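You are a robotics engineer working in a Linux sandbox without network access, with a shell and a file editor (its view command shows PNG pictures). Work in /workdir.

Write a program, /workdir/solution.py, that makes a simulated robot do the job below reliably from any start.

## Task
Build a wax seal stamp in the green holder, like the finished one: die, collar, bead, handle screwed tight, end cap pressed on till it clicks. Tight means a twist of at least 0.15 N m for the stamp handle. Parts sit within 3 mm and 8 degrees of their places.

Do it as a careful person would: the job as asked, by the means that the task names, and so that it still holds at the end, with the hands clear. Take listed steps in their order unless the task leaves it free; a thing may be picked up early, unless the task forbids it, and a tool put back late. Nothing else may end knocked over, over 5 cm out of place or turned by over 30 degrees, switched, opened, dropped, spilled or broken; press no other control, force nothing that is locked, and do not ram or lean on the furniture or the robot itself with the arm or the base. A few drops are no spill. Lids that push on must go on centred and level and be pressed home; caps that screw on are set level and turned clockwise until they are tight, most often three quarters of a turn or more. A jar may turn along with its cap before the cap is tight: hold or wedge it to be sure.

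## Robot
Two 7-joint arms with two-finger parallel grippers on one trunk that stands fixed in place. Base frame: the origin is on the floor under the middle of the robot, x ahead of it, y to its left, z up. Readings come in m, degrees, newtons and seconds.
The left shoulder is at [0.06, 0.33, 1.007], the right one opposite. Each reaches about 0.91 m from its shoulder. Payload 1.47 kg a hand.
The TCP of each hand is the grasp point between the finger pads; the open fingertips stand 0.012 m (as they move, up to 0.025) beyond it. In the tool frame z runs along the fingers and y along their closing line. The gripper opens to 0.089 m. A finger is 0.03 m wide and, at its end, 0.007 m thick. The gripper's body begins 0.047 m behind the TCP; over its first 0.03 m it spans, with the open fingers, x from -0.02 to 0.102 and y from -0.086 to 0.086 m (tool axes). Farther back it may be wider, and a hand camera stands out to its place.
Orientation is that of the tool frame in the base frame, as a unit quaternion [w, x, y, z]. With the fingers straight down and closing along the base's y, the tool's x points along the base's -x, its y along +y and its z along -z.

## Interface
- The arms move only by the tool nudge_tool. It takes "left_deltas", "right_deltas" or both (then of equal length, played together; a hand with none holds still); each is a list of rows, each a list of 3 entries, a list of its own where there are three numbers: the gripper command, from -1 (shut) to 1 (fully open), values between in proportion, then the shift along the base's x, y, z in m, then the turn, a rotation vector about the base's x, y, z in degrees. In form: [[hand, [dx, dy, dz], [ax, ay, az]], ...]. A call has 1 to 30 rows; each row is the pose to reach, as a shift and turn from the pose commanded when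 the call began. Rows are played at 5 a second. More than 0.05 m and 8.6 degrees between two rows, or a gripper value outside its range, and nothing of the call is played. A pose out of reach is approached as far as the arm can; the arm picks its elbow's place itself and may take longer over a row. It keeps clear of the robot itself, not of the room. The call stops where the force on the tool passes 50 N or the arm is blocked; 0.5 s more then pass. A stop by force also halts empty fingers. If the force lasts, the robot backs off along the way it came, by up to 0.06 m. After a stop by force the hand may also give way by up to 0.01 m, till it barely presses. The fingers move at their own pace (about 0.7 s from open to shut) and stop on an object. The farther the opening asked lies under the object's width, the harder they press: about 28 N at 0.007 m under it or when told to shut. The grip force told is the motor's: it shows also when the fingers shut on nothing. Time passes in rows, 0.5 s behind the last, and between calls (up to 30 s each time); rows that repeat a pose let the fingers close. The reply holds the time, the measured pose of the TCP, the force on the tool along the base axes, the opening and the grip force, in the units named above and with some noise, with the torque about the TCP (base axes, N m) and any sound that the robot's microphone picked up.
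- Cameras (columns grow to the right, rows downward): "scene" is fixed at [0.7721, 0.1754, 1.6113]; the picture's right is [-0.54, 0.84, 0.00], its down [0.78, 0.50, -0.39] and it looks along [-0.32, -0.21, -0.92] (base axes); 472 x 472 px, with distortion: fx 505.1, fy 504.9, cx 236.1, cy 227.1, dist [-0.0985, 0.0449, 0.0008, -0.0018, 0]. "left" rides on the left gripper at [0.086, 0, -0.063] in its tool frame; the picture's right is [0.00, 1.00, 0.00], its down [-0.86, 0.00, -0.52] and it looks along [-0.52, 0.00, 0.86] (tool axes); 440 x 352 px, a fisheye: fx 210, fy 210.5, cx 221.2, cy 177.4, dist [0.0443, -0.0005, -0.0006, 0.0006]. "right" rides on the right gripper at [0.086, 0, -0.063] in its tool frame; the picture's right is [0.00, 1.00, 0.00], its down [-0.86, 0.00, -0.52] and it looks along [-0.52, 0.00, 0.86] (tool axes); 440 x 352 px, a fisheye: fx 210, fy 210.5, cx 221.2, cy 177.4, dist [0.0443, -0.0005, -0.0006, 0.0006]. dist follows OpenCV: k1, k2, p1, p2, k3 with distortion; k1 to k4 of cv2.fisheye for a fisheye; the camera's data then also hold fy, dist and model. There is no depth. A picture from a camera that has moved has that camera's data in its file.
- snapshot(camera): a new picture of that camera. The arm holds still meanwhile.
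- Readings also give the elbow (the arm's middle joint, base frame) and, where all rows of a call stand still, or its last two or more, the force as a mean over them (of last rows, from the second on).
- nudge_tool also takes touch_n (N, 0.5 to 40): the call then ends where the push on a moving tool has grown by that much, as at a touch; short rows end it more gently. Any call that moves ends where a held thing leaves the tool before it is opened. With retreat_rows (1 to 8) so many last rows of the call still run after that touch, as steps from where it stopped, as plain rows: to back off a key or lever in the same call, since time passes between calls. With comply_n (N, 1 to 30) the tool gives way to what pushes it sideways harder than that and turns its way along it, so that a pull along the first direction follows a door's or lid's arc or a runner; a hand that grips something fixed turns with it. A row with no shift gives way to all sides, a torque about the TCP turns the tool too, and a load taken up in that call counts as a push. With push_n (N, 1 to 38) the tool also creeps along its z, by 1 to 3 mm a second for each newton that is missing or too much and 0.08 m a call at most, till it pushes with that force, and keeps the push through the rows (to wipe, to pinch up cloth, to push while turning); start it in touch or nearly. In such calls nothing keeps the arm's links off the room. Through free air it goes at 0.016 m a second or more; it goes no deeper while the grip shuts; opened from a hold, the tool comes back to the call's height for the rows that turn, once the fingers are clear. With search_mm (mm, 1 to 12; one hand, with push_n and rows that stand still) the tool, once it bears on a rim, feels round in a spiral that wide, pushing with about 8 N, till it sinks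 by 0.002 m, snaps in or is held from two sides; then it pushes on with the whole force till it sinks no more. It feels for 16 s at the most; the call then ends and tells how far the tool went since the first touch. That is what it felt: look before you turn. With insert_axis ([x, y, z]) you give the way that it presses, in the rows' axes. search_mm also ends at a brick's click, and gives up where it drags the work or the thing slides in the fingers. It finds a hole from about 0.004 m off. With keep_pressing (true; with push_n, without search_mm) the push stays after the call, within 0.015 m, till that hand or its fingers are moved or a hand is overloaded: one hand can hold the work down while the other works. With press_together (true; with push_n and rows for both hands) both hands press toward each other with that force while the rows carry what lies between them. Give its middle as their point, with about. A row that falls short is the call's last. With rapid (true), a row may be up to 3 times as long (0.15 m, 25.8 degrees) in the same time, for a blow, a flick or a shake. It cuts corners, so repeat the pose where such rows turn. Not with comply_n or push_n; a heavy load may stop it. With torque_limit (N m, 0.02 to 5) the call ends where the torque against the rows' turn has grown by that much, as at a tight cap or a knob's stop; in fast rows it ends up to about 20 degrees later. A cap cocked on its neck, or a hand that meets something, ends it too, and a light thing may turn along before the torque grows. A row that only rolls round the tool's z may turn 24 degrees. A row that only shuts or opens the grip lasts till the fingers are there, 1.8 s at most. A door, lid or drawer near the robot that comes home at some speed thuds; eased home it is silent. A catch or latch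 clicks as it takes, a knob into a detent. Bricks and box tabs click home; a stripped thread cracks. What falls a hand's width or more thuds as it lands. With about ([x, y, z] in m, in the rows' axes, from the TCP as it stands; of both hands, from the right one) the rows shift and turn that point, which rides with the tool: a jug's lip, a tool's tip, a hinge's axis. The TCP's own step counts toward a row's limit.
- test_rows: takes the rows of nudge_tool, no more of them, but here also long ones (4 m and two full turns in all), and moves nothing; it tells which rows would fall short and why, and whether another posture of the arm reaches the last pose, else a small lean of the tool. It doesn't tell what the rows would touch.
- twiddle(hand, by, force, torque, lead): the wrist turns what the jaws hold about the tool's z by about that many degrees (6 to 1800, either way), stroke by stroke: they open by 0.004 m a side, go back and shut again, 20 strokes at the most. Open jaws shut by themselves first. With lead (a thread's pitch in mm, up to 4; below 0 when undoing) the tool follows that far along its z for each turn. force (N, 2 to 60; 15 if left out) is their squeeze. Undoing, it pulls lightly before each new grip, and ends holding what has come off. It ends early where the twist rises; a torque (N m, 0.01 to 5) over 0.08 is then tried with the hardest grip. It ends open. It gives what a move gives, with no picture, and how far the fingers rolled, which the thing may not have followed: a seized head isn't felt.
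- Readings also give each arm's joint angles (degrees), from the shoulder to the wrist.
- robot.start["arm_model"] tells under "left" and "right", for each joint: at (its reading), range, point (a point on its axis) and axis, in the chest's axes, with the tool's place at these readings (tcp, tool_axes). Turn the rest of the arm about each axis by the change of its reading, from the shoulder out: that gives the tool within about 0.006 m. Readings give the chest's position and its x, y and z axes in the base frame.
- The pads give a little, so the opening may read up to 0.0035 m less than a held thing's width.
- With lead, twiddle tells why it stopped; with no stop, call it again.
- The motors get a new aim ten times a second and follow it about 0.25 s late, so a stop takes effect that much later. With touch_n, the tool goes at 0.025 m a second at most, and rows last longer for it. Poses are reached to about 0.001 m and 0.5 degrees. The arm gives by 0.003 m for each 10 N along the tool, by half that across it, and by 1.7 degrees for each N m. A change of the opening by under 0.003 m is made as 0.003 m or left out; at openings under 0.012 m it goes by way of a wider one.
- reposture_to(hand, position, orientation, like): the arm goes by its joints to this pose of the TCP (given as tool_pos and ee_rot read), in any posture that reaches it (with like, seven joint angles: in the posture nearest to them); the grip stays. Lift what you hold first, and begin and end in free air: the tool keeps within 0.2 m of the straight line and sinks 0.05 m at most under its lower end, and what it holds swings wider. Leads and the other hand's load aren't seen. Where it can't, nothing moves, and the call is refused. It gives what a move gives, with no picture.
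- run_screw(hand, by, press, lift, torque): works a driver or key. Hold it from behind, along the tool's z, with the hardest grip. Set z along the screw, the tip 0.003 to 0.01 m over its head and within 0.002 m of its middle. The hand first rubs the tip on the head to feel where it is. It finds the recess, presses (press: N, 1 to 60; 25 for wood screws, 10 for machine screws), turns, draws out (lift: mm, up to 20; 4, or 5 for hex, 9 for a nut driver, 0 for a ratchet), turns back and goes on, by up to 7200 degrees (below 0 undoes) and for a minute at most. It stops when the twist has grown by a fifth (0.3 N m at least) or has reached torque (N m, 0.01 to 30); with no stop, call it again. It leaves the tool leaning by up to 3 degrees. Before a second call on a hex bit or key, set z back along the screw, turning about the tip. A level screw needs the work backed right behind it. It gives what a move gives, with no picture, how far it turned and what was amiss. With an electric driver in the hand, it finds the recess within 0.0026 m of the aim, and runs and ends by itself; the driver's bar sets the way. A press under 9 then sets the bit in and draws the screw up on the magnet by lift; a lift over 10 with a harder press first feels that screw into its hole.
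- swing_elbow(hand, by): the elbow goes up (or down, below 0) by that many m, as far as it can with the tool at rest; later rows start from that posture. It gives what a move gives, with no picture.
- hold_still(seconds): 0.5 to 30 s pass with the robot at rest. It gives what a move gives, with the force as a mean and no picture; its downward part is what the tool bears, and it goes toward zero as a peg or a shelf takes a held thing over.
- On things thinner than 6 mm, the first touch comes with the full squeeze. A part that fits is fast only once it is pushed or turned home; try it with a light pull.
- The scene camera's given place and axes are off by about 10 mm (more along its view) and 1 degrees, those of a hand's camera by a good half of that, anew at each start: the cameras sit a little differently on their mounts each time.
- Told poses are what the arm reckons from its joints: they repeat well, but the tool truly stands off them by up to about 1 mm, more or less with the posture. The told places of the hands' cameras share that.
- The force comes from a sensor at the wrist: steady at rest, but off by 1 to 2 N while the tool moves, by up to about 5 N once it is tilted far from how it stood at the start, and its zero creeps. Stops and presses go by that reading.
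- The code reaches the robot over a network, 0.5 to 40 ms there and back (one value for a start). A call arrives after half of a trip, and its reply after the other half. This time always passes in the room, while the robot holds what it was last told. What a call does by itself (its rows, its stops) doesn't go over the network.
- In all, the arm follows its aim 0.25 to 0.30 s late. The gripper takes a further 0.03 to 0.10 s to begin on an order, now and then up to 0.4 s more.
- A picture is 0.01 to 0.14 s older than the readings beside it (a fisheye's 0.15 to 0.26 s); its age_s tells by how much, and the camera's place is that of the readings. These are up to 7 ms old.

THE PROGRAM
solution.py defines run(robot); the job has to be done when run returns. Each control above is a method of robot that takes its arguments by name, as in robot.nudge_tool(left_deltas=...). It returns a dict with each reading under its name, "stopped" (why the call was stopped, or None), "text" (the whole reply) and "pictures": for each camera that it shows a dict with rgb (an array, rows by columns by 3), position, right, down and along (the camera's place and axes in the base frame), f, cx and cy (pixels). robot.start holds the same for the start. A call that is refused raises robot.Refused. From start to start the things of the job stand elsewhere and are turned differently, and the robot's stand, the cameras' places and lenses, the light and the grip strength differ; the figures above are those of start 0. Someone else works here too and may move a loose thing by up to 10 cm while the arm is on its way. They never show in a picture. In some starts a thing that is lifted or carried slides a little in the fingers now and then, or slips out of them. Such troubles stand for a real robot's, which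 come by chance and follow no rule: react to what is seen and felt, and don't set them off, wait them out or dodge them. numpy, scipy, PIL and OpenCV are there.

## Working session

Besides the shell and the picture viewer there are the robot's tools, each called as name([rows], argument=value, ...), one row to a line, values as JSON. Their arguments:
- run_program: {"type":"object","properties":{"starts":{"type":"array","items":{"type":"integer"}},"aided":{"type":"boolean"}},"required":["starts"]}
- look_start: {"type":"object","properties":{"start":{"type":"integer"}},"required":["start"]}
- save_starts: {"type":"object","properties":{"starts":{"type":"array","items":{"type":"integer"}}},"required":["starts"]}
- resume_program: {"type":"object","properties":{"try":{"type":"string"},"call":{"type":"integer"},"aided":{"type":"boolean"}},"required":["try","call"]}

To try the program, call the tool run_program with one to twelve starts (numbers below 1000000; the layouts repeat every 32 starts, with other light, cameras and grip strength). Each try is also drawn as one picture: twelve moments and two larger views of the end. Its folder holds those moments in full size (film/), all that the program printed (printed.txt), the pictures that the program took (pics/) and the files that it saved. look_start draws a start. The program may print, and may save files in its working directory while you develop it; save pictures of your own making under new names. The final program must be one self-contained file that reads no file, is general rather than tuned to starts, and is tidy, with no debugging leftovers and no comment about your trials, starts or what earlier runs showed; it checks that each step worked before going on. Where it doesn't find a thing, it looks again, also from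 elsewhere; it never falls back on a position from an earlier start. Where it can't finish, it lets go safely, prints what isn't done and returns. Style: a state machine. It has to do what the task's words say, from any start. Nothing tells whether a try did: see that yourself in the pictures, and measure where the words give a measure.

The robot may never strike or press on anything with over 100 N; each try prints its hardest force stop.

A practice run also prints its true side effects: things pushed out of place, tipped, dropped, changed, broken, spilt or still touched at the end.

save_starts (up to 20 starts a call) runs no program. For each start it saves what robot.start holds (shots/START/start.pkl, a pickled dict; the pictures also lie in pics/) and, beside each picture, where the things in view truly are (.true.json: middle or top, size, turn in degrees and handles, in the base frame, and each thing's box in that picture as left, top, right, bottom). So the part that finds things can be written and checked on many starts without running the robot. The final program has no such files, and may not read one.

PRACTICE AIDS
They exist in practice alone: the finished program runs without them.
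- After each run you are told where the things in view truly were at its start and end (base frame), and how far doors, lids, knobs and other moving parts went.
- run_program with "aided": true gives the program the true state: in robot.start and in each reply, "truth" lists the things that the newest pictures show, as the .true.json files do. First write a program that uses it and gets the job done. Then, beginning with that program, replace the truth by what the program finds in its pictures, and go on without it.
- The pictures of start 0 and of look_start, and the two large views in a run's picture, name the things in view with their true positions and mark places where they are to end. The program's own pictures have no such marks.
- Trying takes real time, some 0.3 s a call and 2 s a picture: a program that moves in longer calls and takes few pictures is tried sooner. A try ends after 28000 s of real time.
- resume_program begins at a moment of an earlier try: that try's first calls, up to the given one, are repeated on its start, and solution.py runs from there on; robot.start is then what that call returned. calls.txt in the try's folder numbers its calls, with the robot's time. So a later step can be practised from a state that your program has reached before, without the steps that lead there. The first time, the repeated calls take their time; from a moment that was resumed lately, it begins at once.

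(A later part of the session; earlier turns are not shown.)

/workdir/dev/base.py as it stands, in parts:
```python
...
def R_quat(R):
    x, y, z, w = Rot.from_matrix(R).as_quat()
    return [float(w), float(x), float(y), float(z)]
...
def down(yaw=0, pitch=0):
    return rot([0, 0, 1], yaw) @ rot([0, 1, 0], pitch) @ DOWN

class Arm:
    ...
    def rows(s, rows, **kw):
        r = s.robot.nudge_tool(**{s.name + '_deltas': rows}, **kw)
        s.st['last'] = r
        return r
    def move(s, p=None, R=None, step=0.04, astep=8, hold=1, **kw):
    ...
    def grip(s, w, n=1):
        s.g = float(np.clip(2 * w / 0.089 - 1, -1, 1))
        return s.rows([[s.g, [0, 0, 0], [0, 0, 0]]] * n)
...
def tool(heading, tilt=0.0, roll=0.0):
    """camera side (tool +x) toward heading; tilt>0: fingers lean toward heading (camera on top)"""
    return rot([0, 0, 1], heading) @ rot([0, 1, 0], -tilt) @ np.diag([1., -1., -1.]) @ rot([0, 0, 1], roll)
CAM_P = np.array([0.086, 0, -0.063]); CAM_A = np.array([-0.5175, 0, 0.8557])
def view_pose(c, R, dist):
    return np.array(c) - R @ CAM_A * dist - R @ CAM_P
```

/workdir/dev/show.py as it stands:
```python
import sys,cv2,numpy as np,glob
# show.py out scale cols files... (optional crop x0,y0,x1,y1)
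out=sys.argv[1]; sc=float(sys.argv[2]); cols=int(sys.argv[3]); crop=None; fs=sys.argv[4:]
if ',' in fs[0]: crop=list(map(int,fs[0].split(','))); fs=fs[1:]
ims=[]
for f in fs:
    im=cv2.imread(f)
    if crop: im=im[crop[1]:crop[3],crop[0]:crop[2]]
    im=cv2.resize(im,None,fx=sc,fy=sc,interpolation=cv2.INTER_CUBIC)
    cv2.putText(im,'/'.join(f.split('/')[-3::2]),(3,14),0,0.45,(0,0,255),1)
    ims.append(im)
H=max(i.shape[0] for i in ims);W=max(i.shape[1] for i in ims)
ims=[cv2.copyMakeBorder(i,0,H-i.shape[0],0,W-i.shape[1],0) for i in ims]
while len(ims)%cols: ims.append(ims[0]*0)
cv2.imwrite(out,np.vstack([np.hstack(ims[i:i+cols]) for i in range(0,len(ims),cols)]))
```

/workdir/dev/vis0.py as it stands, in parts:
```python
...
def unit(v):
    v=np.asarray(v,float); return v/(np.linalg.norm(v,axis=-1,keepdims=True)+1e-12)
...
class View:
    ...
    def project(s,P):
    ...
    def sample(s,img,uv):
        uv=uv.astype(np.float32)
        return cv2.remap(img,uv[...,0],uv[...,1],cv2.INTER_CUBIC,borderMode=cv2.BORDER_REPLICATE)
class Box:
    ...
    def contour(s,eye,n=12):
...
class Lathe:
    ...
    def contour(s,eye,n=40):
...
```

View /workdir/dev/v.png

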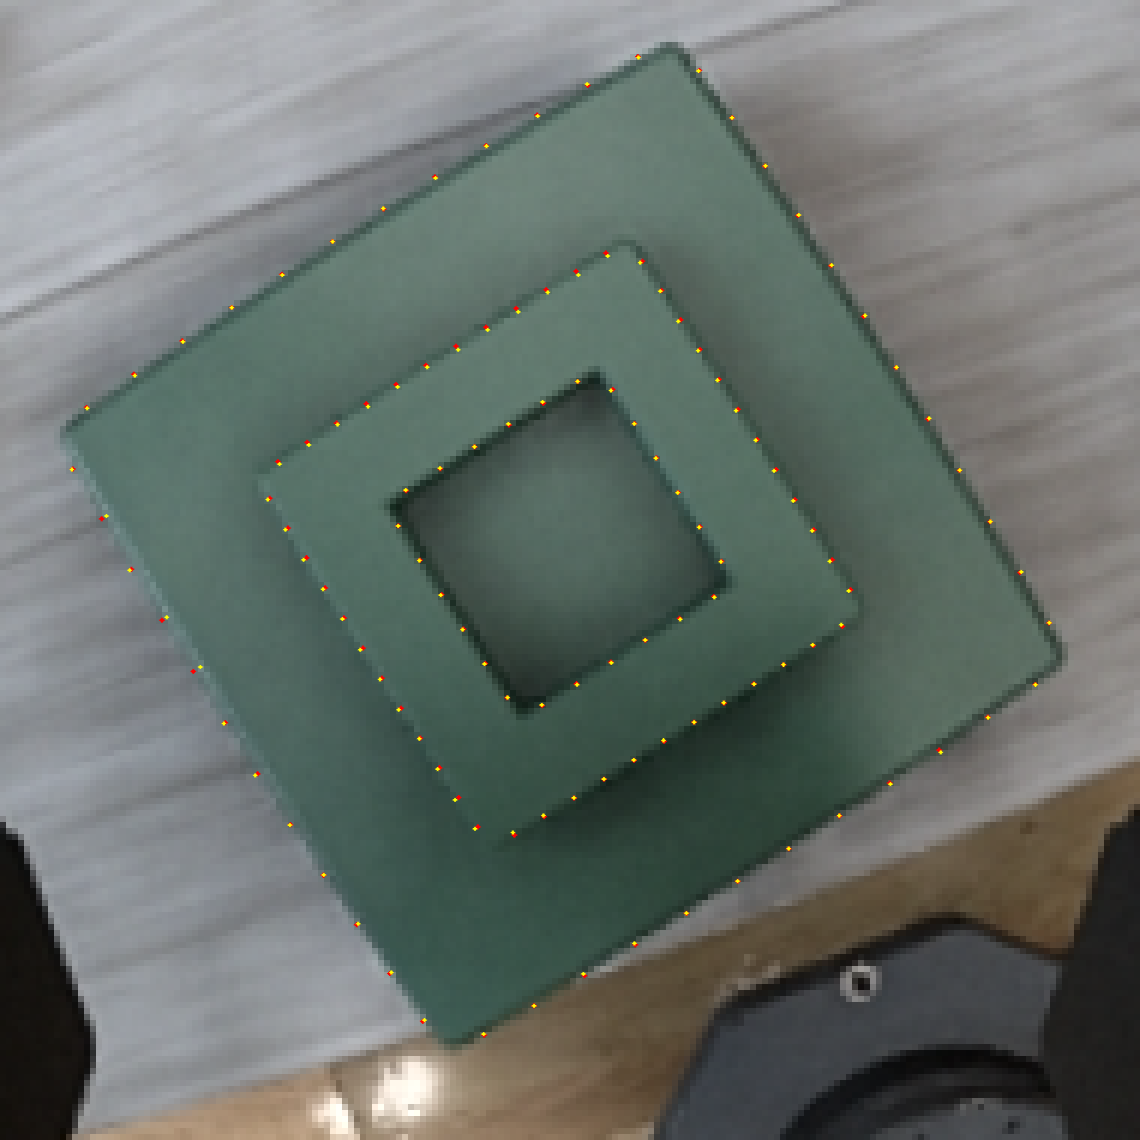

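```bash
cd /workdir && cat > dev/e3.py <<'E'
def brief(r, h):
    keep = [l for l in r['text'].split('\n') if not l.startswith(('chest', 'left_', 'right_', 'clock', 'left joints', 'right joints')) or l.startswith((h + '_tool', h + '_force', h + '_mean', h + '_grip', h + '_gras', h + '_wrist'))]
    return ' | '.join(keep).replace(h + '_', '')
def run(robot):
    st = {'last': robot.start}
    L, Rr = Arm(robot, 'left', st), Arm(robot, 'right', st)
    T = {t['name']: t for t in robot.start['truth']}
    out = []
    def rec(tag, arm):
        r = robot.snapshot(camera=arm.name)
        out.append(dict(tag=tag, hand=arm.name, pic=r['pictures'][arm.name], last={k: v for k, v in st['last'].items() if k not in ('pictures',)}))
        print('  pic', tag, [(t['name'][-6:], t['centre'], t['yaw'], t['tilt']) for t in r['truth'] if t['name'].endswith(tag)])
    def P(tag, r, a=L): print(tag, brief(r, a.name))
    H = np.array(T['die holder']['centre']) + [0, 0.001, 0]
    st['last'] = robot.reposture_to(hand='right', position=[0.42, -0.35, 1.05], orientation=R_quat(tool(0)))
    st['last'] = robot.reposture_to(hand='left', position=[0.48, 0.2, 1.0], orientation=R_quat(tool(-20)))
    L.move([0.6, 0.3, 0.82], tool(0))
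    for w in (0.089, 0.06, 0.045, 0.032, 0.021, 0.008):
        L.grip(w, 2)
        L.move([0.6, 0.3, 0.792], tool(0))
        r = L.move([0.6, 0.3, 0.76], step=0.002, touch_n=2); P('table %.3f' % w, r)
        L.move([0.6, 0.3, 0.80], tool(0))
    L.move([0.6, 0.3, 0.9], tool(0))
    def around(tag, c, hs):
        for hd, tilt in hs:
            R = tool(hd, tilt)
            L.move(view_pose(c, R, 0.13 if tilt else 0.15), R, hold=3); rec(tag, L)
    # die
    c = np.array(T['square bee die']['centre']) + [0, 0.001, 0]
    L.grip(0.06)
    L.move([c[0], c[1], 0.9], tool(-23))
    L.grip(0.04)
    L.move([c[0], c[1], 0.83], hold=3); rec('die', L)
    L.move([c[0], c[1], 0.76 + 0.025 + 0.007], step=0.01, hold=3); rec('die', L)
    P('grip', L.grip(0.015, 3)); rec('die', L)
    L.move([c[0], c[1], 0.85], step=0.02, hold=3); rec('die', L)
    L.move([H[0], H[1], 0.85], tool(12))
    L.move([H[0], H[1], 0.76 + 0.032 + 0.027 + 0.004], hold=3, step=0.01); rec('die', L)
    P('down', L.move(L.p - [0, 0, 0.02], step=0.001, touch_n=3)); rec('die', L)
    P('search', L.rows([[L.g, [0, 0, 0], [0, 0, 0]]] * 3, push_n=8, search_mm=4)); rec('die', L)
    P('open', L.grip(0.04, 2))
    L.move(L.p + [0, 0, 0.06], step=0.01, hold=3); rec('die', L)
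    # collar
    c = np.array(T['stamp collar']['centre']) + [0, 0.001, 0]
    L.move([c[0], c[1], 0.88], tool(-20))
    L.move([c[0], c[1], 0.82], hold=3); rec('collar', L)
    L.move([c[0], c[1], 0.76 + 0.025 + 0.002], step=0.01, hold=3); rec('collar', L)
    P('grip', L.grip(0.012, 3)); rec('collar', L)
    L.move([c[0], c[1], 0.88], step=0.02, hold=3); rec('collar', L)
    L.move([H[0], H[1], 0.88])
    L.move([H[0], H[1], 0.76 + 0.027 + 0.069 + 0.004], hold=3, step=0.01); rec('collar', L)
    P('down', L.move(L.p - [0, 0, 0.05], step=0.002, touch_n=3)); rec('collar', L)
    P('search', L.rows([[L.g, [0, 0, 0], [0, 0, 0]]] * 3, push_n=8, search_mm=4)); rec('collar', L)
    P('open', L.grip(0.04, 2))
    L.move(L.p + [0, 0, 0.07], step=0.01, hold=3); rec('collar', L)
    # bead
    c = np.array(T['porcelain bead']['centre']) + [0, 0.001, 0]
    R = tool(-27, 20)
    tip = R @ np.array([-0.008, 0, 0.022])
    g = np.array([c[0], c[1], 0.7665]) - tip
    L.move(g + [0, 0, 0.09], R)
    L.move(g + [0, 0, 0.03], hold=3); rec('bead', L)
    P('down', L.move(g - [0, 0, 0.005], step=0.003, touch_n=2))
    L.move(L.p + [0, 0, 0.0015], hold=3); rec('bead', L)
    P('grip', L.grip(0.016, 3)); rec('bead', L)
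    off = L.p - [c[0], c[1], 0.76]
    L.move(L.p + [0, 0, 0.09], step=0.02, hold=3); rec('bead', L)
    L.move(np.array([H[0], H[1], 0.85]) + off)
    L.move(np.array([H[0], H[1], 0.76 + 0.069 + 0.004]) + off, hold=3, step=0.01); rec('bead', L)
    P('down', L.move(L.p - [0, 0, 0.04], step=0.002, touch_n=3)); rec('bead', L)
    P('search', L.rows([[L.g, [0, 0, 0], [0, 0, 0]]] * 3, push_n=8, search_mm=4, insert_axis=[0, 0, -1])); rec('bead', L)
    P('open', L.grip(0.04, 2))
    L.move(L.p + [0, 0, 0.07], step=0.01, hold=3); rec('bead', L)
    pickle.dump(out, open('out.pkl', 'wb'))
E
cat dev/base.py dev/e3.py > solution.py
```

```text
(no output)
```

run_program(starts=[0], aided=true)

```text
start 0: the program ran to its end; ended at 158 s after 88 calls; force stops 0; side effects: none; picture: runs/005_start0/film.png
truly, at the start (base frame, m): die holder middle [0.574, 0.085, 0.773], turned 12.0 degrees; square bee die middle [0.618, 0.201, 0.784], turned 67.0 degrees; stamp collar middle [0.669, 0.158, 0.766], turned 174.0 degrees; porcelain bead middle [0.755, -0.029, 0.766], turned 69.0 degrees; stamp handle middle [0.584, -0.114, 0.775], turned -77.0 degrees; brass end cap middle [0.74, 0.114, 0.766], turned -140.0 degrees; finished seal stamp middle [0.69, -0.165, 0.811], turned -100.0 degrees
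truly, at the end (base frame, m): die holder middle [0.572, 0.085, 0.773], turned 11.0 degrees; square bee die middle [0.618, 0.202, 0.784], turned 67.0 degrees; stamp collar middle [0.57, 0.084, 0.788], turned -171.0 degrees; porcelain bead middle [0.575, 0.084, 0.8], turned 70.0 degrees; stamp handle middle [0.584, -0.114, 0.775], turned -77.0 degrees; brass end cap middle [0.74, 0.114, 0.766], turned -140.0 degrees; finished seal stamp middle [0.69, -0.165, 0.811], turned -100.0 degrees; manila tag card middle [0.924, 0.066, 0.768], turned -80.0 degrees; grey receipt card middle [0.924, 0.013, 0.769], turned -92.0 degrees; sleigh envelope middle [0.904, -0.074, 0.766], turned -113.0 degrees; vellum stamp envelope middle [0.973, 0.035, 0.772], turned -97.0 degrees; teddy bear envelope middle [0.943, -0.082, 0.766], turned -113.0 degrees; kraft paper bag middle [0.992, 0.061, 0.769], turned -90.0 degrees; letter paper middle [0.996, 0.085, 0.766], turned -91.0 degrees; drawing paper middle [0.996, 0.106, 0.765], turned -91.0 degrees
truly, parts that move: red diamond book cover turns from 0 (shut) to 178 (open) degrees: -0 at the start, -0 to -0 on the way, -0 at the end
 -0.1, 0.5] | wrist_torque: [0.0, 0.01, 0.0] | grip_width: 0.02 | grasp_force: 27.7 | stopped in row 27 (left hand): the force on the tool changed by as much as was asked; the commanded pose now lies on the row's line, as far along as the tool got
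  pic collar [('collar', [0.575, 0.086, 0.791], 175.0, 0)]
search tool_pos: [0.5691, 0.0864, 0.812] | force: [7.9, -2.1, 7.3] | mean force: [0.43, -0.33, 7.57] | wrist_torque: [0.08, -0.14, 0.04] | grip_width: 0.0192 | grasp_force: 28.0 | the left tool went since the first touch: [-0.0057, 0.0007, 0.0003]
  pic collar [('collar', [0.569, 0.086, 0.791], -172.0, 0)]
open tool_pos: [0.5691, 0.0865, 0.812] | force: [-0.2, 0.0, 0.1] | mean force: [0.07, -0.08, 0.15] | wrist_torque: [0.0, -0.04, 0.01] | grip_width: 0.0404 | grasp_force: 0.1
  pic collar [('collar', [0.569, 0.086, 0.788], -175.0, 0)]
  pic bead [('n bead', [0.755, -0.029, 0.766], 69.0, 0)]
down tool_pos: [0.7551, -0.0274, 0.787] | force: [0.2, -0.2, 0.7] | wrist_torque: [0.01, 0.0, 0.0] | grip_width: 0.0404 | grasp_force: 0.2 | stopped in row 13 (left hand): the force on the tool changed by as much as was asked; the commanded pose now lies on the row's line, as far along as the tool got
  pic bead [('n bead', [0.755, -0.029, 0.766], 69.0, 0)]
grip tool_pos: [0.7551, -0.0275, 0.7883] | force: [0.1, 0.0, -0.1] | mean force: [-0.01, 0.0, -0.13] | wrist_torque: [0.01, 0.01, 0.0] | grip_width: 0.0256 | grasp_force: 24.6
  pic bead [('n bead', [0.756, -0.027, 0.767], 70.0, 1)]
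  pic bead [('n bead', [0.756, -0.027, 0.857], 70.0, 1)]
  pic bead [('n bead', [0.575, 0.086, 0.84], 70.0, 1)]
down tool_pos: [0.5748, 0.086, 0.8225] | force: [0.1, -0.3, 0.5] | wrist_torque: [0.05, 0.0, 0.01] | grip_width: 0.0256 | grasp_force: 24.1 | stopped in row 22 (left hand): the force on the tool changed by as much as was asked; the commanded pose now lies on the row's line, as far along as the tool got
  pic bead [('n bead', [0.575, 0.086, 0.801], 70.0, 1)]
search tool_pos: [0.575, 0.0843, 0.8218] | force: [0.7, 0.8, 7.9] | mean force: [-0.31, -0.08, 7.84] | wrist_torque: [0.0, -0.05, -0.01] | grip_width: 0.0256 | grasp_force: 23.4 | the left tool went since the first touch: [-0.0006, -0.0012, -0.0004]
  pic bead [('n bead', [0.576, 0.084, 0.8], 70.0, 1)]
open tool_pos: [0.5748, 0.0843, 0.8218] | force: [0.0, 0.0, 0.1] | mean force: [0.08, 0.03, 0.19] | wrist_torque: [0.01, 0.0, 0.0] | grip_width: 0.0396 | grasp_force: 0.1
  pic bead [('n bead', [0.575, 0.084, 0.8], 70.0, 0)]
```

```bash
cd /workdir && head -26 runs/005_start0/printed.txt | cut -c1-260; python3 dev/show.py dev/v.png 1.1 4 $(ls runs/005_start0/pics/*.png | tail -n +4 | head -12)
```

```text
table 0.089 tool_pos: [0.6002, 0.2998, 0.772] | force: [-0.3, -0.3, 0.5] | wrist_torque: [0.05, -0.03, 0.01] | grip_width: 0.0888 | grasp_force: 0.3 | stopped in row 12 (left hand): the force on the tool changed by as much as was asked; the commanded pose now 
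table 0.060 tool_pos: [0.5999, 0.3003, 0.7809] | force: [0.0, 0.1, 0.5] | wrist_torque: [-0.04, -0.05, 0.01] | grip_width: 0.0601 | grasp_force: 0.1 | stopped in row 8 (left hand): the force on the tool changed by as much as was asked; the commanded pose now l
table 0.045 tool_pos: [0.6001, 0.3003, 0.7832] | force: [-0.3, 0.2, 0.6] | wrist_torque: [-0.02, -0.01, 0.01] | grip_width: 0.0449 | grasp_force: 0.1 | stopped in row 7 (left hand): the force on the tool changed by as much as was asked; the commanded pose now 
table 0.032 tool_pos: [0.6, 0.2997, 0.7847] | force: [0.1, 0.1, 0.5] | wrist_torque: [-0.02, 0.0, 0.0] | grip_width: 0.032 | grasp_force: 0.1 | stopped in row 6 (left hand): the force on the tool changed by as much as was asked; the commanded pose now lies on 
table 0.021 tool_pos: [0.6004, 0.2997, 0.7848] | force: [0.0, 0.0, 0.5] | wrist_torque: [0.01, 0.02, 0.01] | grip_width: 0.0208 | grasp_force: 0.1 | stopped in row 6 (left hand): the force on the tool changed by as much as was asked; the commanded pose now lie
table 0.008 tool_pos: [0.6, 0.3001, 0.7847] | force: [0.0, -0.3, 0.2] | wrist_torque: [0.05, 0.03, 0.01] | grip_width: 0.0081 | grasp_force: 0.1 | stopped in row 6 (left hand): the force on the tool changed by as much as was asked; the commanded pose now lies 
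  pic die [('ee die', [0.618, 0.201, 0.784], 67.0, 0)]
  pic die [('ee die', [0.618, 0.201, 0.784], 67.0, 0)]
grip tool_pos: [0.6181, 0.2017, 0.7918] | force: [0.2, 0.0, 0.5] | mean force: [0.27, -0.14, 0.38] | wrist_torque: [0.01, 0.02, 0.01] | grip_width: 0.0248 | grasp_force: 26.6
  pic die [('ee die', [0.618, 0.202, 0.785], 67.0, 0)]
  pic die [('ee die', [0.618, 0.202, 0.784], 67.0, 0)]
  pic die [('ee die', [0.618, 0.202, 0.784], 67.0, 0)]
down tool_pos: [0.5751, 0.0864, 0.8117] | force: [-0.2, 0.1, 0.6] | wrist_torque: [0.0, 0.0, 0.0] | grip_width: 0.0148 | grasp_force: 0.1 | stopped in row 15 (left hand): the force on the tool changed by as much as was asked; the commanded pose now lies on the
  pic die [('ee die', [0.618, 0.202, 0.784], 67.0, 0)]
search tool_pos: [0.5787, 0.0945, 0.8115] | force: [-5.1, 0.8, 8.5] | mean force: [-0.22, -0.18, 8.05] | wrist_torque: [0.11, 0.05, 0.02] | grip_width: 0.0148 | grasp_force: 0.1 | the left tool went since the first touch: [0.0034, 0.0083, 0.0]
  pic die [('ee die', [0.618, 0.202, 0.784], 67.0, 0)]
open tool_pos: [0.5787, 0.0948, 0.8116] | force: [0.0, -0.2, 0.0] | mean force: [-0.2, -0.15, 0.35] | wrist_torque: [0.03, -0.02, 0.01] | grip_width: 0.0396 | grasp_force: 0.1
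  pic die [('ee die', [0.618, 0.202, 0.784], 67.0, 0)]
  pic collar [('collar', [0.669, 0.158, 0.766], 174.0, 0)]
  pic collar [('collar', [0.669, 0.158, 0.766], 174.0, 0)]
grip tool_pos: [0.6685, 0.159, 0.787] | force: [-0.1, 0.0, 0.3] | mean force: [0.05, 0.03, 0.28] | wrist_torque: [0.0, -0.02, 0.01] | grip_width: 0.02 | grasp_force: 28.4
  pic collar [('collar', [0.669, 0.159, 0.766], 175.0, 0)]
  pic collar [('collar', [0.67, 0.159, 0.859], 175.0, 0)]
  pic collar [('collar', [0.575, 0.086, 0.839], 175.0, 0)]
down tool_pos: [0.574, 0.0859, 0.8119] | force: [0.3, -0.1, 0.5] | wrist_torque: [0.0, 0.01, 0.0] | grip_width: 0.02 | grasp_force: 27.7 | stopped in row 27 (left hand): the force on the tool changed by as much as was asked; the commanded pose now lies on the 
  pic collar [('collar', [0.575, 0.086, 0.791], 175.0, 0)]
```

View /workdir/dev/v.png

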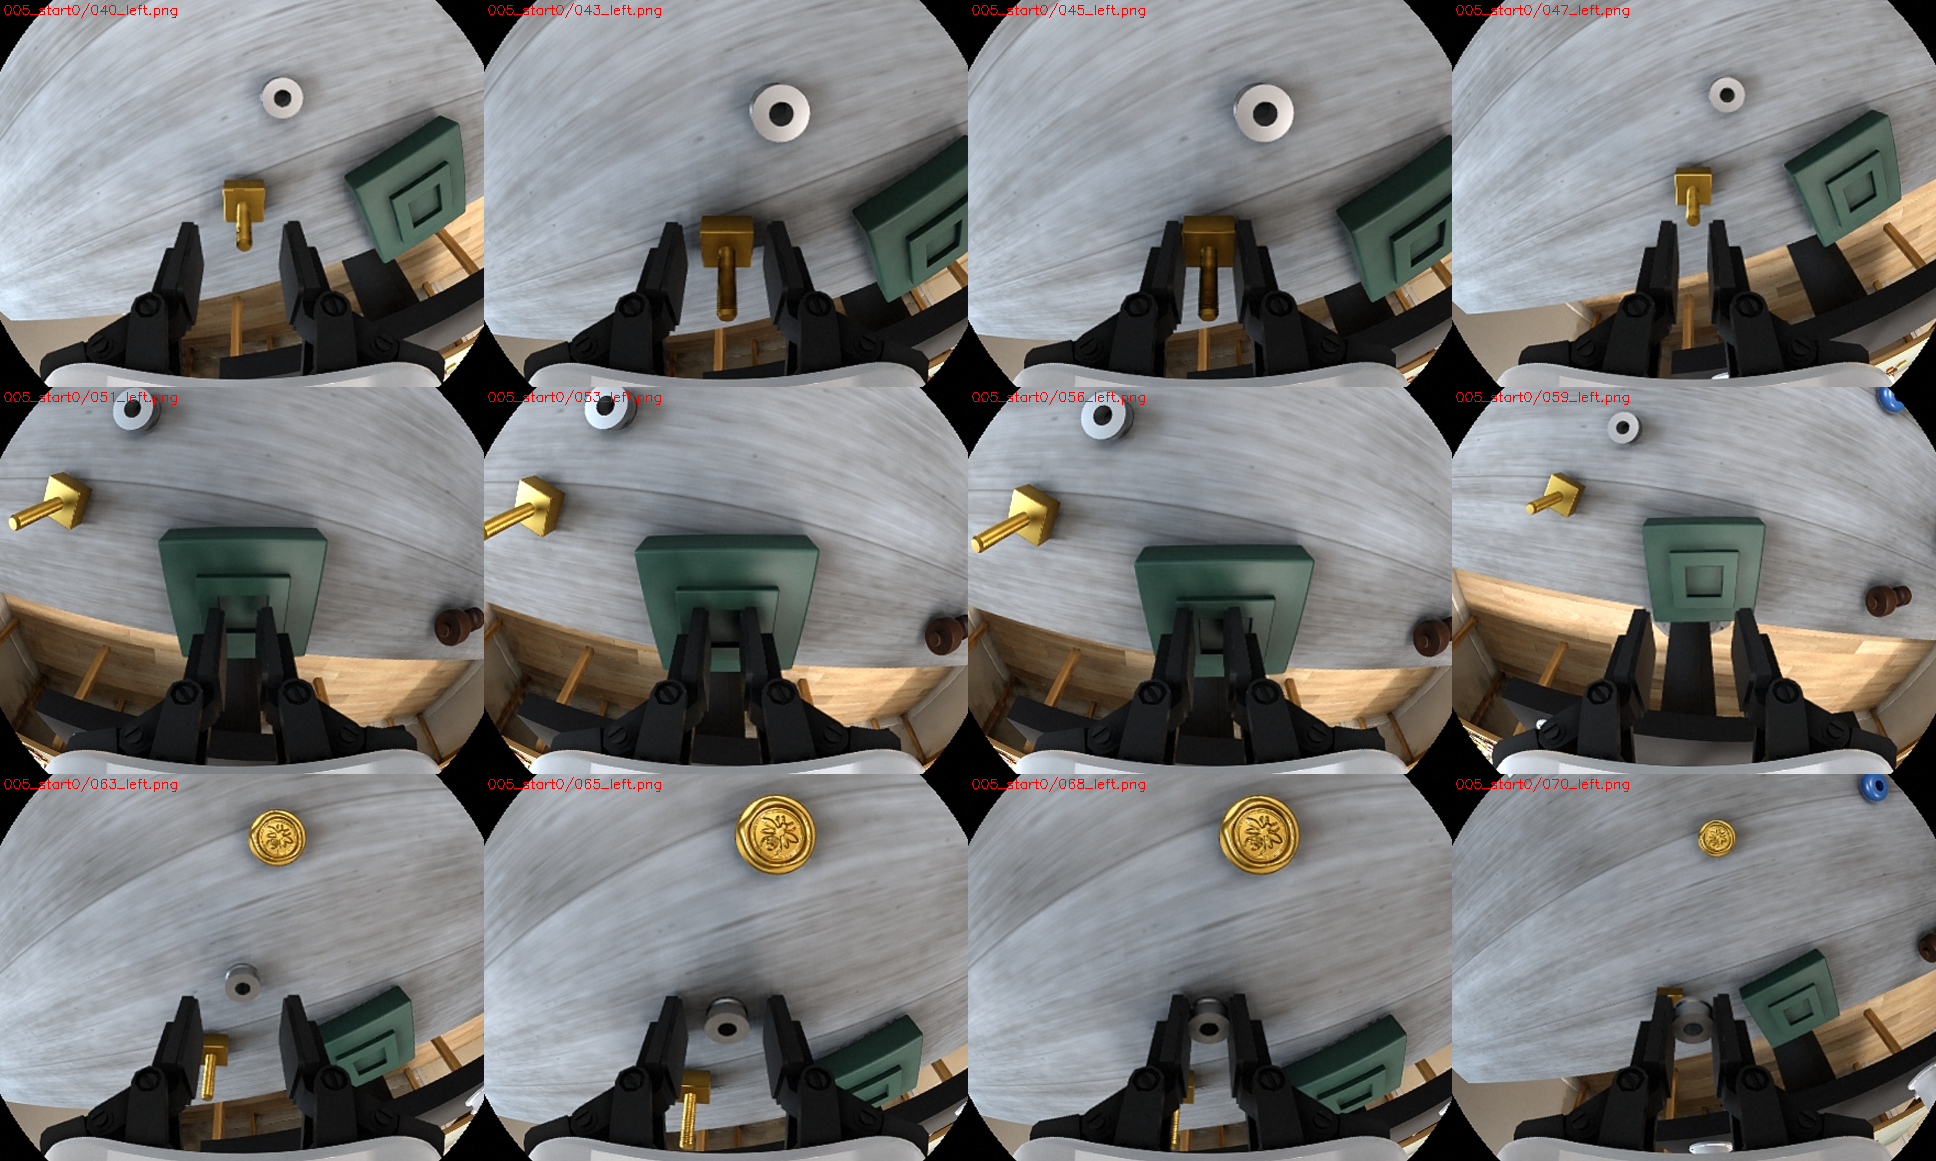

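```bash
cd /workdir && cat > dev/e4.py <<'E'
def run(robot):
    st = {'last': robot.start}
    L, Rr = Arm(robot, 'left', st), Arm(robot, 'right', st)
    T = {t['name'].split()[-1]: np.array(t['centre']) for t in robot.start['truth']}
    out = []
    def rec(tag, arm):
        r = robot.snapshot(camera=arm.name)
        out.append(dict(tag=tag, hand=arm.name, pic=r['pictures'][arm.name], last={k: v for k, v in st['last'].items() if k not in ('pictures',)}))
    def low(arm, tag, hd, dist, camz, tilt=-50):
        R = tool(hd + 180, tilt)
        c = T[tag]; d = np.array([np.cos(np.radians(hd)), np.sin(np.radians(hd)), 0])
        cam = c - d * dist; cam[2] = 0.76 + camz
        p = cam - R @ CAM_P
        arm.move([arm.p[0], arm.p[1], 0.93])
        arm.move([p[0], p[1], 0.93], R)
        r = arm.move(p, R, hold=3, step=0.02, touch_n=5); print(tag, r['stopped'], arm.p - p)
        rec(tag, arm)
    low(L, 'die', -40, 0.08, 0.05)
    low(L, 'collar', -60, 0.07, 0.05)
    low(L, 'cap', -60, 0.07, 0.05)
    low(L, 'holder', -40, 0.12, 0.05)
    L.move(L.p + [0, 0, 0.12])
    L.move([0.42, 0.35, 1.05], down(-30))
    st['last'] = robot.reposture_to(hand='left', position=[0.42, 0.35, 1.05], orientation=R_quat(tool(0)))
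    low(Rr, 'stamp', 40, 0.14, 0.06)
    low(Rr, 'bead', 50, 0.07, 0.05)
    low(Rr, 'handle', 13, 0.08, 0.05)
    Rr.move(Rr.p + [0, 0, 0.12])
    st['last'] = robot.reposture_to(hand='right', position=[0.45, -0.2, 1.0], orientation=R_quat(tool(20)))
    for tag, views in [('holder', [(20, 0, 0.2), (20, 50, 0.16), (100, 0, 0.18), (-70, 0, 0.18), (60, 30, 0.2)]), ('handle', [(13, 0, 0.14), (13, 31, 0.12), (13, 60, 0.12), (100, 20, 0.13), (-60, 30, 0.14)]), ('bead', [(30, 31, 0.12), (30, 55, 0.12)])]:
        for hd, tilt, dist in views:
            R = tool(hd, tilt); p = view_pose(T[tag], R, dist)
            Rr.move([Rr.p[0], Rr.p[1], max(Rr.p[2], 0.92)]); Rr.move([p[0], p[1], max(p[2], 0.92)], R)
            r = Rr.move(p, R, hold=3); print(tag, r['stopped'], Rr.p - p); rec(tag, Rr)
    pickle.dump(out, open('out.pkl', 'wb'))
E
cat dev/base.py dev/e4.py > solution.py
```

```text
(no output)
```

run_program(starts=[0], aided=true)

```text
start 0: the program ran to its end; ended at 125 s after 81 calls; force stops 1, the hardest at 50 N; side effects: none; picture: runs/006_start0/film.png
truly, at the start (base frame, m): die holder middle [0.574, 0.085, 0.773], turned 12.0 degrees; square bee die middle [0.618, 0.201, 0.784], turned 67.0 degrees; stamp collar middle [0.669, 0.158, 0.766], turned 174.0 degrees; porcelain bead middle [0.755, -0.029, 0.766], turned 69.0 degrees; stamp handle middle [0.584, -0.114, 0.775], turned -77.0 degrees; brass end cap middle [0.74, 0.114, 0.766], turned -140.0 degrees; finished seal stamp middle [0.69, -0.165, 0.811], turned -100.0 degrees
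truly, at the end (base frame, m): die holder middle [0.574, 0.085, 0.773], turned 12.0 degrees; square bee die middle [0.618, 0.201, 0.784], turned 67.0 degrees; stamp collar middle [0.669, 0.158, 0.766], turned 174.0 degrees; porcelain bead middle [0.684, -0.039, 0.766], turned 53.0 degrees; stamp handle middle [0.584, -0.114, 0.775], turned -77.0 degrees; brass end cap middle [0.74, 0.114, 0.766], turned -140.0 degrees; finished seal stamp middle [0.69, -0.166, 0.811], turned -100.0 degrees; sleigh envelope middle [0.904, -0.074, 0.766], turned -113.0 degrees; grey receipt card middle [0.924, 0.013, 0.769], turned -92.0 degrees; teddy bear envelope middle [0.943, -0.082, 0.766], turned -113.0 degrees; manila tag card middle [0.924, 0.066, 0.768], turned -80.0 degrees; postage stamp middle [0.952, 0.0, 0.77], turned -83.0 degrees; postage stamp middle [0.961, 0.017, 0.772], turned -111.0 degrees; postage stamp middle [0.956, 0.041, 0.771], turned -125.0 degrees; cactus envelope middle [0.978, -0.095, 0.766], turned -114.0 degrees; vellum stamp envelope middle [0.973, 0.035, 0.772], turned -97.0 degrees
truly, parts that move: top check of the blue pad turns from 0 (shut) to 170 (open) degrees: -0 at the start, -0 to -0 on the way, -0 at the end; top check of the purple pad turns from 0 (shut) to 170 (open) degrees: -0 at the start, -0 to -0 on the way, -0 at the end; black album cover turns from 0 (shut) to 178 (open) degrees: -0 at the start, -0 to -0 on the way, -0 at the end
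die None [-0.0005331   0.00063156 -0.0004842 ]
collar None [-0.02577027  0.03054695  0.0939158 ]
cap None [-0.09317027  0.07134695  0.0926158 ]
holder None [ 8.68219824e-06 -2.79940582e-04 -3.84202698e-04]
stamp None [-3.70428939e-04 -1.64307224e-04 -8.42026980e-05]
bead None [-0.00835944 -0.01449354  0.0686158 ]
handle None [-3.71919792e-05 -2.95468022e-04  7.15797302e-04]
holder None [-0.00044462 -0.00018535 -0.00024   ]
holder None [ 0.00023815 -0.00063135  0.00034162]
holder None [-0.00065842  0.00025862  0.000174  ]
holder None [-0.00014544  0.0001188   0.000474  ]
holder None [-0.00034272 -0.00029901 -0.00070199]
handle None [ 3.02714378e-04 -5.19132136e-05 -5.98000000e-04]
handle None [ 0.00067616  0.00040614 -0.00030642]
handle stopped in row 6 (right hand): the force on the tool passed its limit at 50 N (the readings are from after the stop); the commanded pose is now the measured one [-2.69758610e-04  1.91371947e-05  5.15600715e-03]
handle None [ 7.94414089e-05  3.77156300e-04 -4.27384536e-04]
handle None [ 0.00786682 -0.02025676  0.10248649]
bead None [-0.00415785 -0.00063747  0.00979358]
bead None [ 0.00142398 -0.00049215  0.01011593]
```

```bash
cd /workdir && python3 dev/show.py dev/v.png 0.88 5 $(ls runs/006_start0/pics/*.png | tail -n +4 )
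```

```text
(no output)
```

View /workdir/dev/v.png

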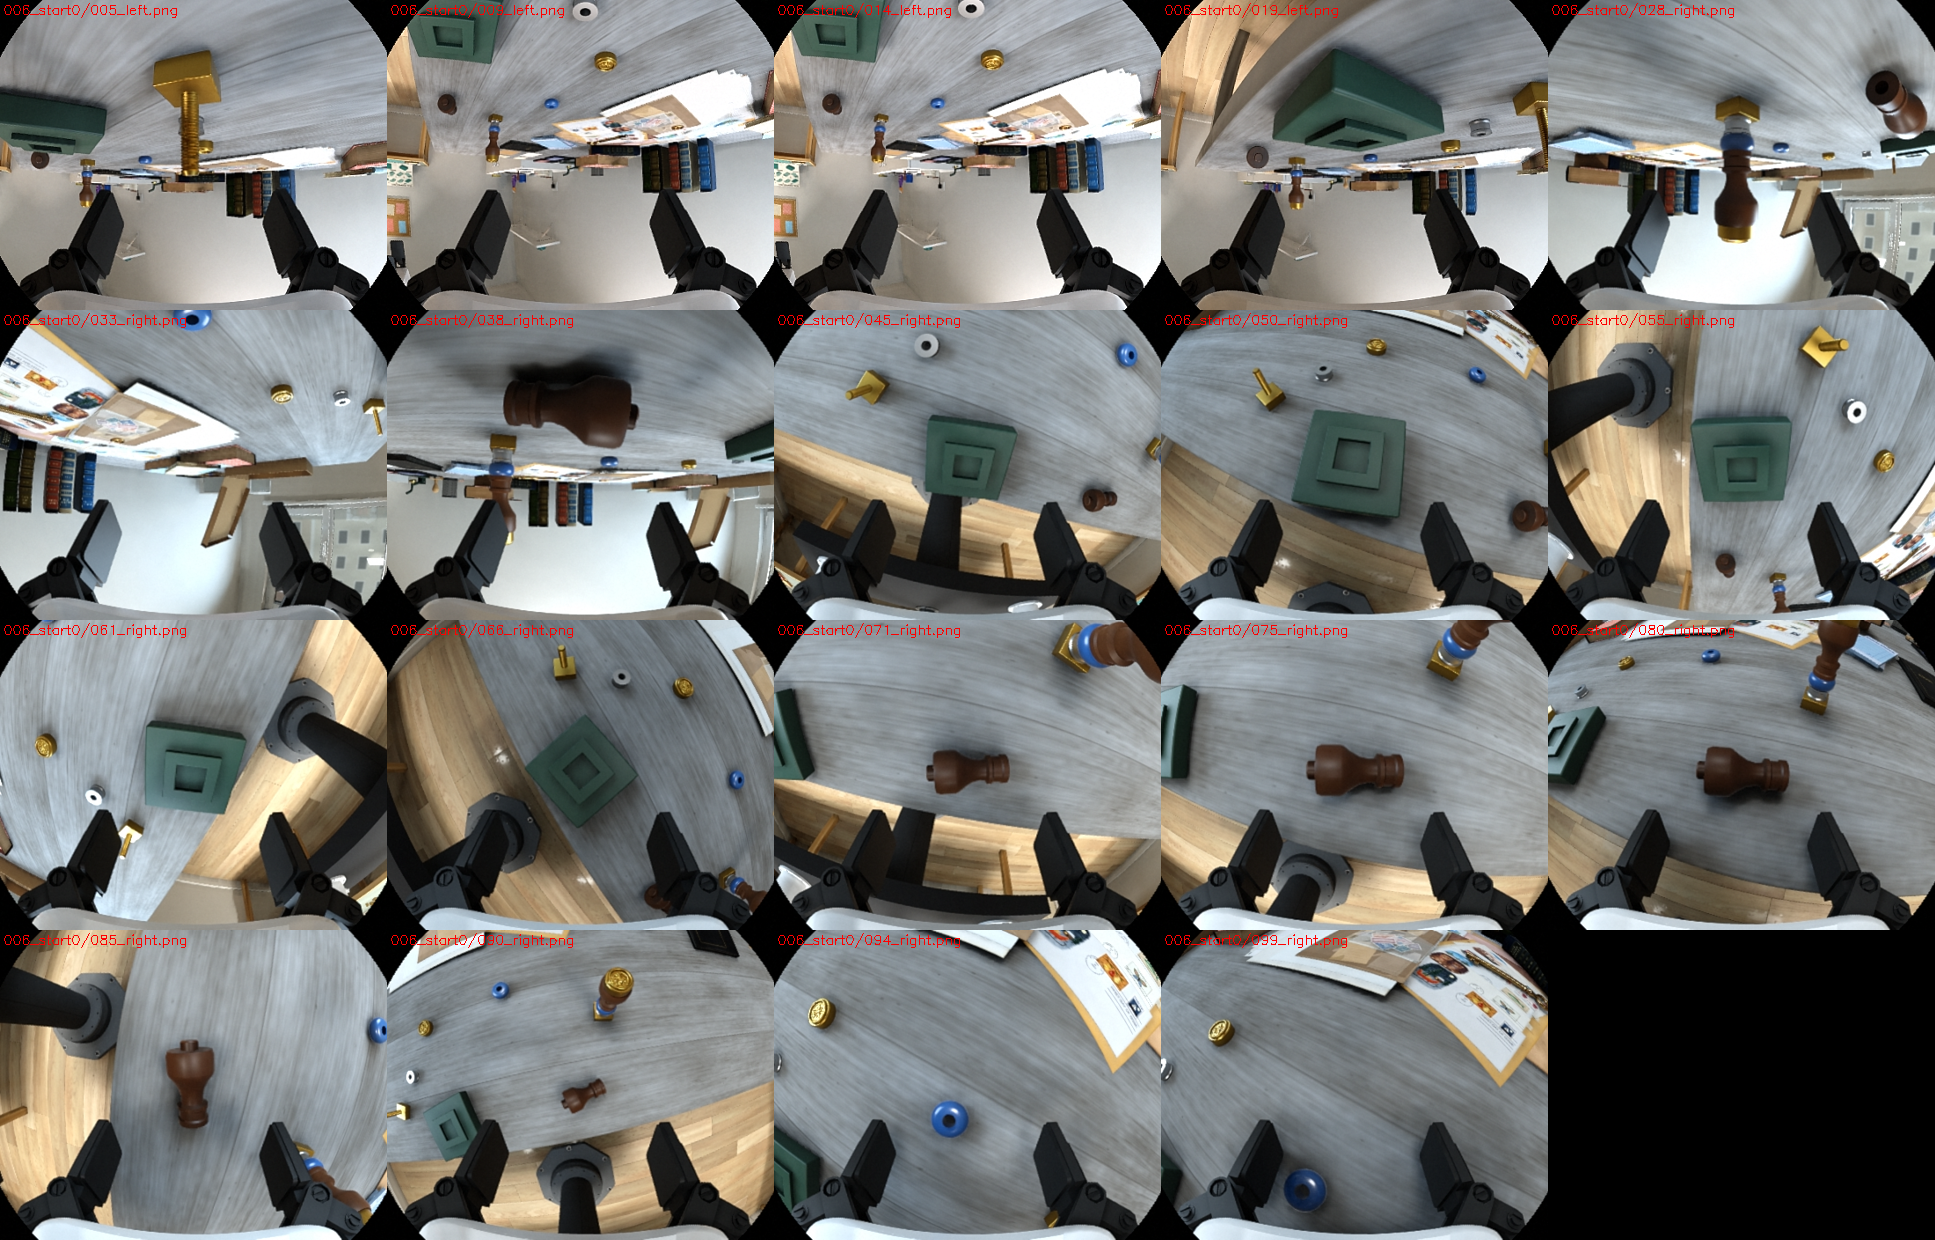

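```bash
cd /workdir && cat > dev/h3.py <<'E'
import sys; sys.path.insert(0,'dev')
from base import *; from vis0 import *
import warnings; warnings.simplefilter('ignore')
def calib(pics,free,verbose=True):
    mount=np.zeros(6)
    V=[View(p,mount) for p in pics]
    def shape(d): return [Box(d[0],0,d[1]),Box(d[2],d[1],d[3],d[4])]
    x=np.r_[np.zeros(6),0.574,0.085,0.76,np.radians(12),0.0425,0.020,0.0232,0.027,0.0132,0.001,0]
    def pts(x):
        mount[:]=x[:6]; return x[6:9],rv([0,0,x[9]])
    for it,L in enumerate([14,10,6,4,3,2.5,2.5,2.5]):
        J=[];r=[];tag=[]
        for v in V:
            p,R=pts(x); sh=shape(x[10:]); C=contour(sh,p,R,v)
            d0=x[10:].copy()
            isb=(np.abs(C[:,:2]).max(1)>d0[0]-1e-6); isp=(np.abs(C[:,:2]).max(1)<d0[4]+1e-6)
            sil=(C[:,9]>0)&isb
            m=sil if it<3 else isp|sil
            C,isb,isp,sil=C[m],isb[m],isp[m],sil[m]
            P=C[:,:3]@R.T+p
            ray=unit(P-v.p); o=unit(np.cross(C[:,3:6]@R.T,ray)); o*=np.sign((o*(C[:,6:9]@R.T)).sum(1))[:,None]
            uv=v.project(P); t=unit(v.project(P+1e-4*C[:,3:6]@R.T)-uv); n=np.c_[t[:,1],-t[:,0]]
            n*=np.sign(((v.project(P+1e-4*o)-uv)*n).sum(1))[:,None]
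            def proj(x):
                p,R=pts(x); d=x[10:]
                Q=C[:,:3].copy()
                Q[:,:2]*=np.where(isb,d[0]/d0[0],np.where(isp,d[4]/d0[4],d[2]/d0[2]))[:,None]
                Q[:,2]*=np.where(isb,d[1]/d0[1],d[3]/d0[3])
                return v.project((Q-sil[:,None]*d[5]*C[:,6:9])@R.T+p+sil[:,None]*o*d[5])+n*sil[:,None]*d[6]*1000
            uv=proj(x)
            ts=np.arange(-L-2,L+2.01,0.25)
            prof=np.mean([v.sample(v.rgb,uv[:,None]+n[:,None]*ts[:,None]+t[:,None]*k) for k in(-1,0,1)],0)
            g=np.linalg.norm(prof[:,10:-6]-prof[:,6:-10],axis=-1)
            gr=np.clip((prof[...,1]-prof[...,0])/(prof.sum(-1)+30)/0.06,0,1)
            st=np.clip(gr[:,:-16]-gr[:,16:],0,1)
            sc=np.where(sil[:,None],np.sqrt(g)*st,g)
            i=np.clip(sc.argmax(1),1,sc.shape[1]-2); a=np.arange(len(i))
            w=np.clip(np.arange(-4,5)+i[:,None],0,g.shape[1]-1); G=g[a[:,None],w]; G=np.maximum(G-0.5*G.max(1,keepdims=True),0)
            off=(ts[8:-8][w]*G).sum(1)/(G.sum(1)+1e-9)
            ok=np.where(sil,st[a,i]>0.3,g[a,i]>8)
            Jv=np.array([((proj(x+1e-5*e)-uv)*n).sum(1)/1e-5 for e in np.eye(len(x))]).T
            J.append(Jv[ok]); r.append(off[ok]); tag.append(sil[ok])
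        J=np.vstack(J); r=np.concatenate(r); tag=np.concatenate(tag)
        pr=np.r_[[1/0.01]*3,[1/0.02]*3,[0]*4,[1/0.002 if it>2 and f else 1e7 for f in free]]
        dx=np.zeros(len(x))
        for k in range(10):
            w=1/(1+((r-J@dx)/(L/6))**2)
            A=J.T@(J*w[:,None])+np.diag(pr**2)*0.1
            dx=np.linalg.solve(A,J.T@(w*r))
        x+=dx
    print(len(r),np.median(np.abs(r[tag])).round(3),np.median(np.abs(r[~tag])).round(3),np.round(x[:3]*1e3,2),np.round(np.degrees(x[3:6]),2),np.round(x[6:9],4),np.degrees(x[9]).round(2),np.round(x[10:]*1e3,2))
    return x
if __name__=='__main__':
    a=pickle.load(open('runs/004_start0/out.pkl','rb')); b=pickle.load(open('runs/006_start0/out.pkl','rb'))
    Lp=[o['pic'] for o in a+b if o['tag']=='holder' and o['hand']=='left']; Rp=[o['pic'] for o in b if o['tag']=='holder' and o['hand']=='right']
    for free in ([1,1,0,1,1,1,0],[0,1,0,1,1,1,1],[0,1,0,1,1,1,0]):
        xl=calib(Lp,free); xr=calib(Rp,free)
    pickle.dump(dict(left=xl[:6],right=xr[:6]),open('dev/mount0.pkl','wb'))
E
python3 dev/h3.py
```

```text
1060 0.224 0.263 [0.86 4.71 3.09] [-0.12  0.38  0.36] [0.5738 0.0861 0.7618] 11.98 [43.13 20.79 23.2  24.65 13.49  3.1  -0.  ]
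384 0.21 0.257 [4.71 2.66 2.09] [-0.48 -0.58 -0.16] [0.5765 0.0842 0.7624] 11.3 [43.4  20.65 23.2  24.36 13.55  3.57  0.  ]
1060 0.22 0.26 [0.79 4.56 4.61] [-0.17  0.4   0.2 ] [0.5738 0.0861 0.7623] 12.15 [42.5  20.04 23.2  24.05 13.37  2.89  0.27]
384 0.208 0.264 [4.53 2.46 4.11] [-0.53 -0.54 -0.2 ] [0.5765 0.0842 0.7629] 11.35 [42.5  19.59 23.2  23.76 13.39  3.    0.48]
1060 0.228 0.262 [0.75 4.44 5.18] [-0.21  0.42  0.19] [0.5738 0.0861 0.7624] 12.18 [42.5  20.06 23.2  23.9  13.32  2.86  0.  ]
384 0.187 0.246 [4.37 2.56 5.53] [-0.48 -0.49 -0.31] [0.5765 0.0842 0.7625] 11.46 [42.5  20.28 23.2  24.01 13.29  3.17  0.  ]
```

```bash
cd /workdir && cat > dev/prof.py <<'E'
import sys; sys.path.insert(0,'dev')
from base import *; from vis0 import *
M=pickle.load(open('dev/mount0.pkl','rb'))
b=pickle.load(open('runs/006_start0/out.pkl','rb'))
def plane(v,o,u,w,ur,wr,res,grid=0.005,gam=0.7):
    U,W=np.meshgrid(np.arange(ur[0],ur[1],res),np.arange(wr[1],wr[0],-res))
    P=np.array(o)+U[...,None]*u+W[...,None]*w
    im=(255*(v.sample(v.rgb,v.project(P)).clip(0,255)/255)**gam).astype(np.uint8)[:,:,::-1].copy()
    o2=im.copy()
    for a in np.arange(np.ceil(ur[0]/grid),ur[1]/grid):
        x=int(round((a*grid-ur[0])/res)); cv2.line(o2,(x,0),(x,9999),(0,0,255) if a==0 else (0,255,255) if a%2==0 else (255,255,0),1)
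    for a in np.arange(np.ceil(wr[0]/grid),wr[1]/grid):
        y=int(round((wr[1]-a*grid)/res)); cv2.line(o2,(0,y),(9999,y),(0,0,255) if a==0 else (0,255,255) if a%2==0 else (255,255,0),1)
    return cv2.addWeighted(im,0.75,o2,0.25,0)
def side(i,c,ur,wr,res):
    v=View(b[i]['pic'],M[b[i]['hand']]); c=np.array([c[0],c[1],0.76]); d=unit((c-v.p)*[1,1,0]); print(v.p,np.linalg.norm((c-v.p)[:2]))
    return plane(v,c,np.cross(d,[0,0,1]),np.array([0,0,1.]),ur,wr,res)
if __name__=='__main__':
    r=0.000125; W=(-0.015,0.11)
    ims=[side(0,(0.618,0.202),(-0.025,0.025),W,r),side(4,(0.69,-0.165),(-0.025,0.025),W,r),side(3,(0.5738,0.086),(-0.07,0.07),W,r)]
    cv2.imwrite('dev/v.png',np.hstack(ims))
E
python3 dev/prof.py
```

```text
[0.56093251 0.25111631 0.81366105] 0.07529349718036253
[ 0.5849831  -0.24868858  0.82166718] 0.13428450415462861
[0.48643673 0.15966108 0.81329478] 0.11427289462092911
```

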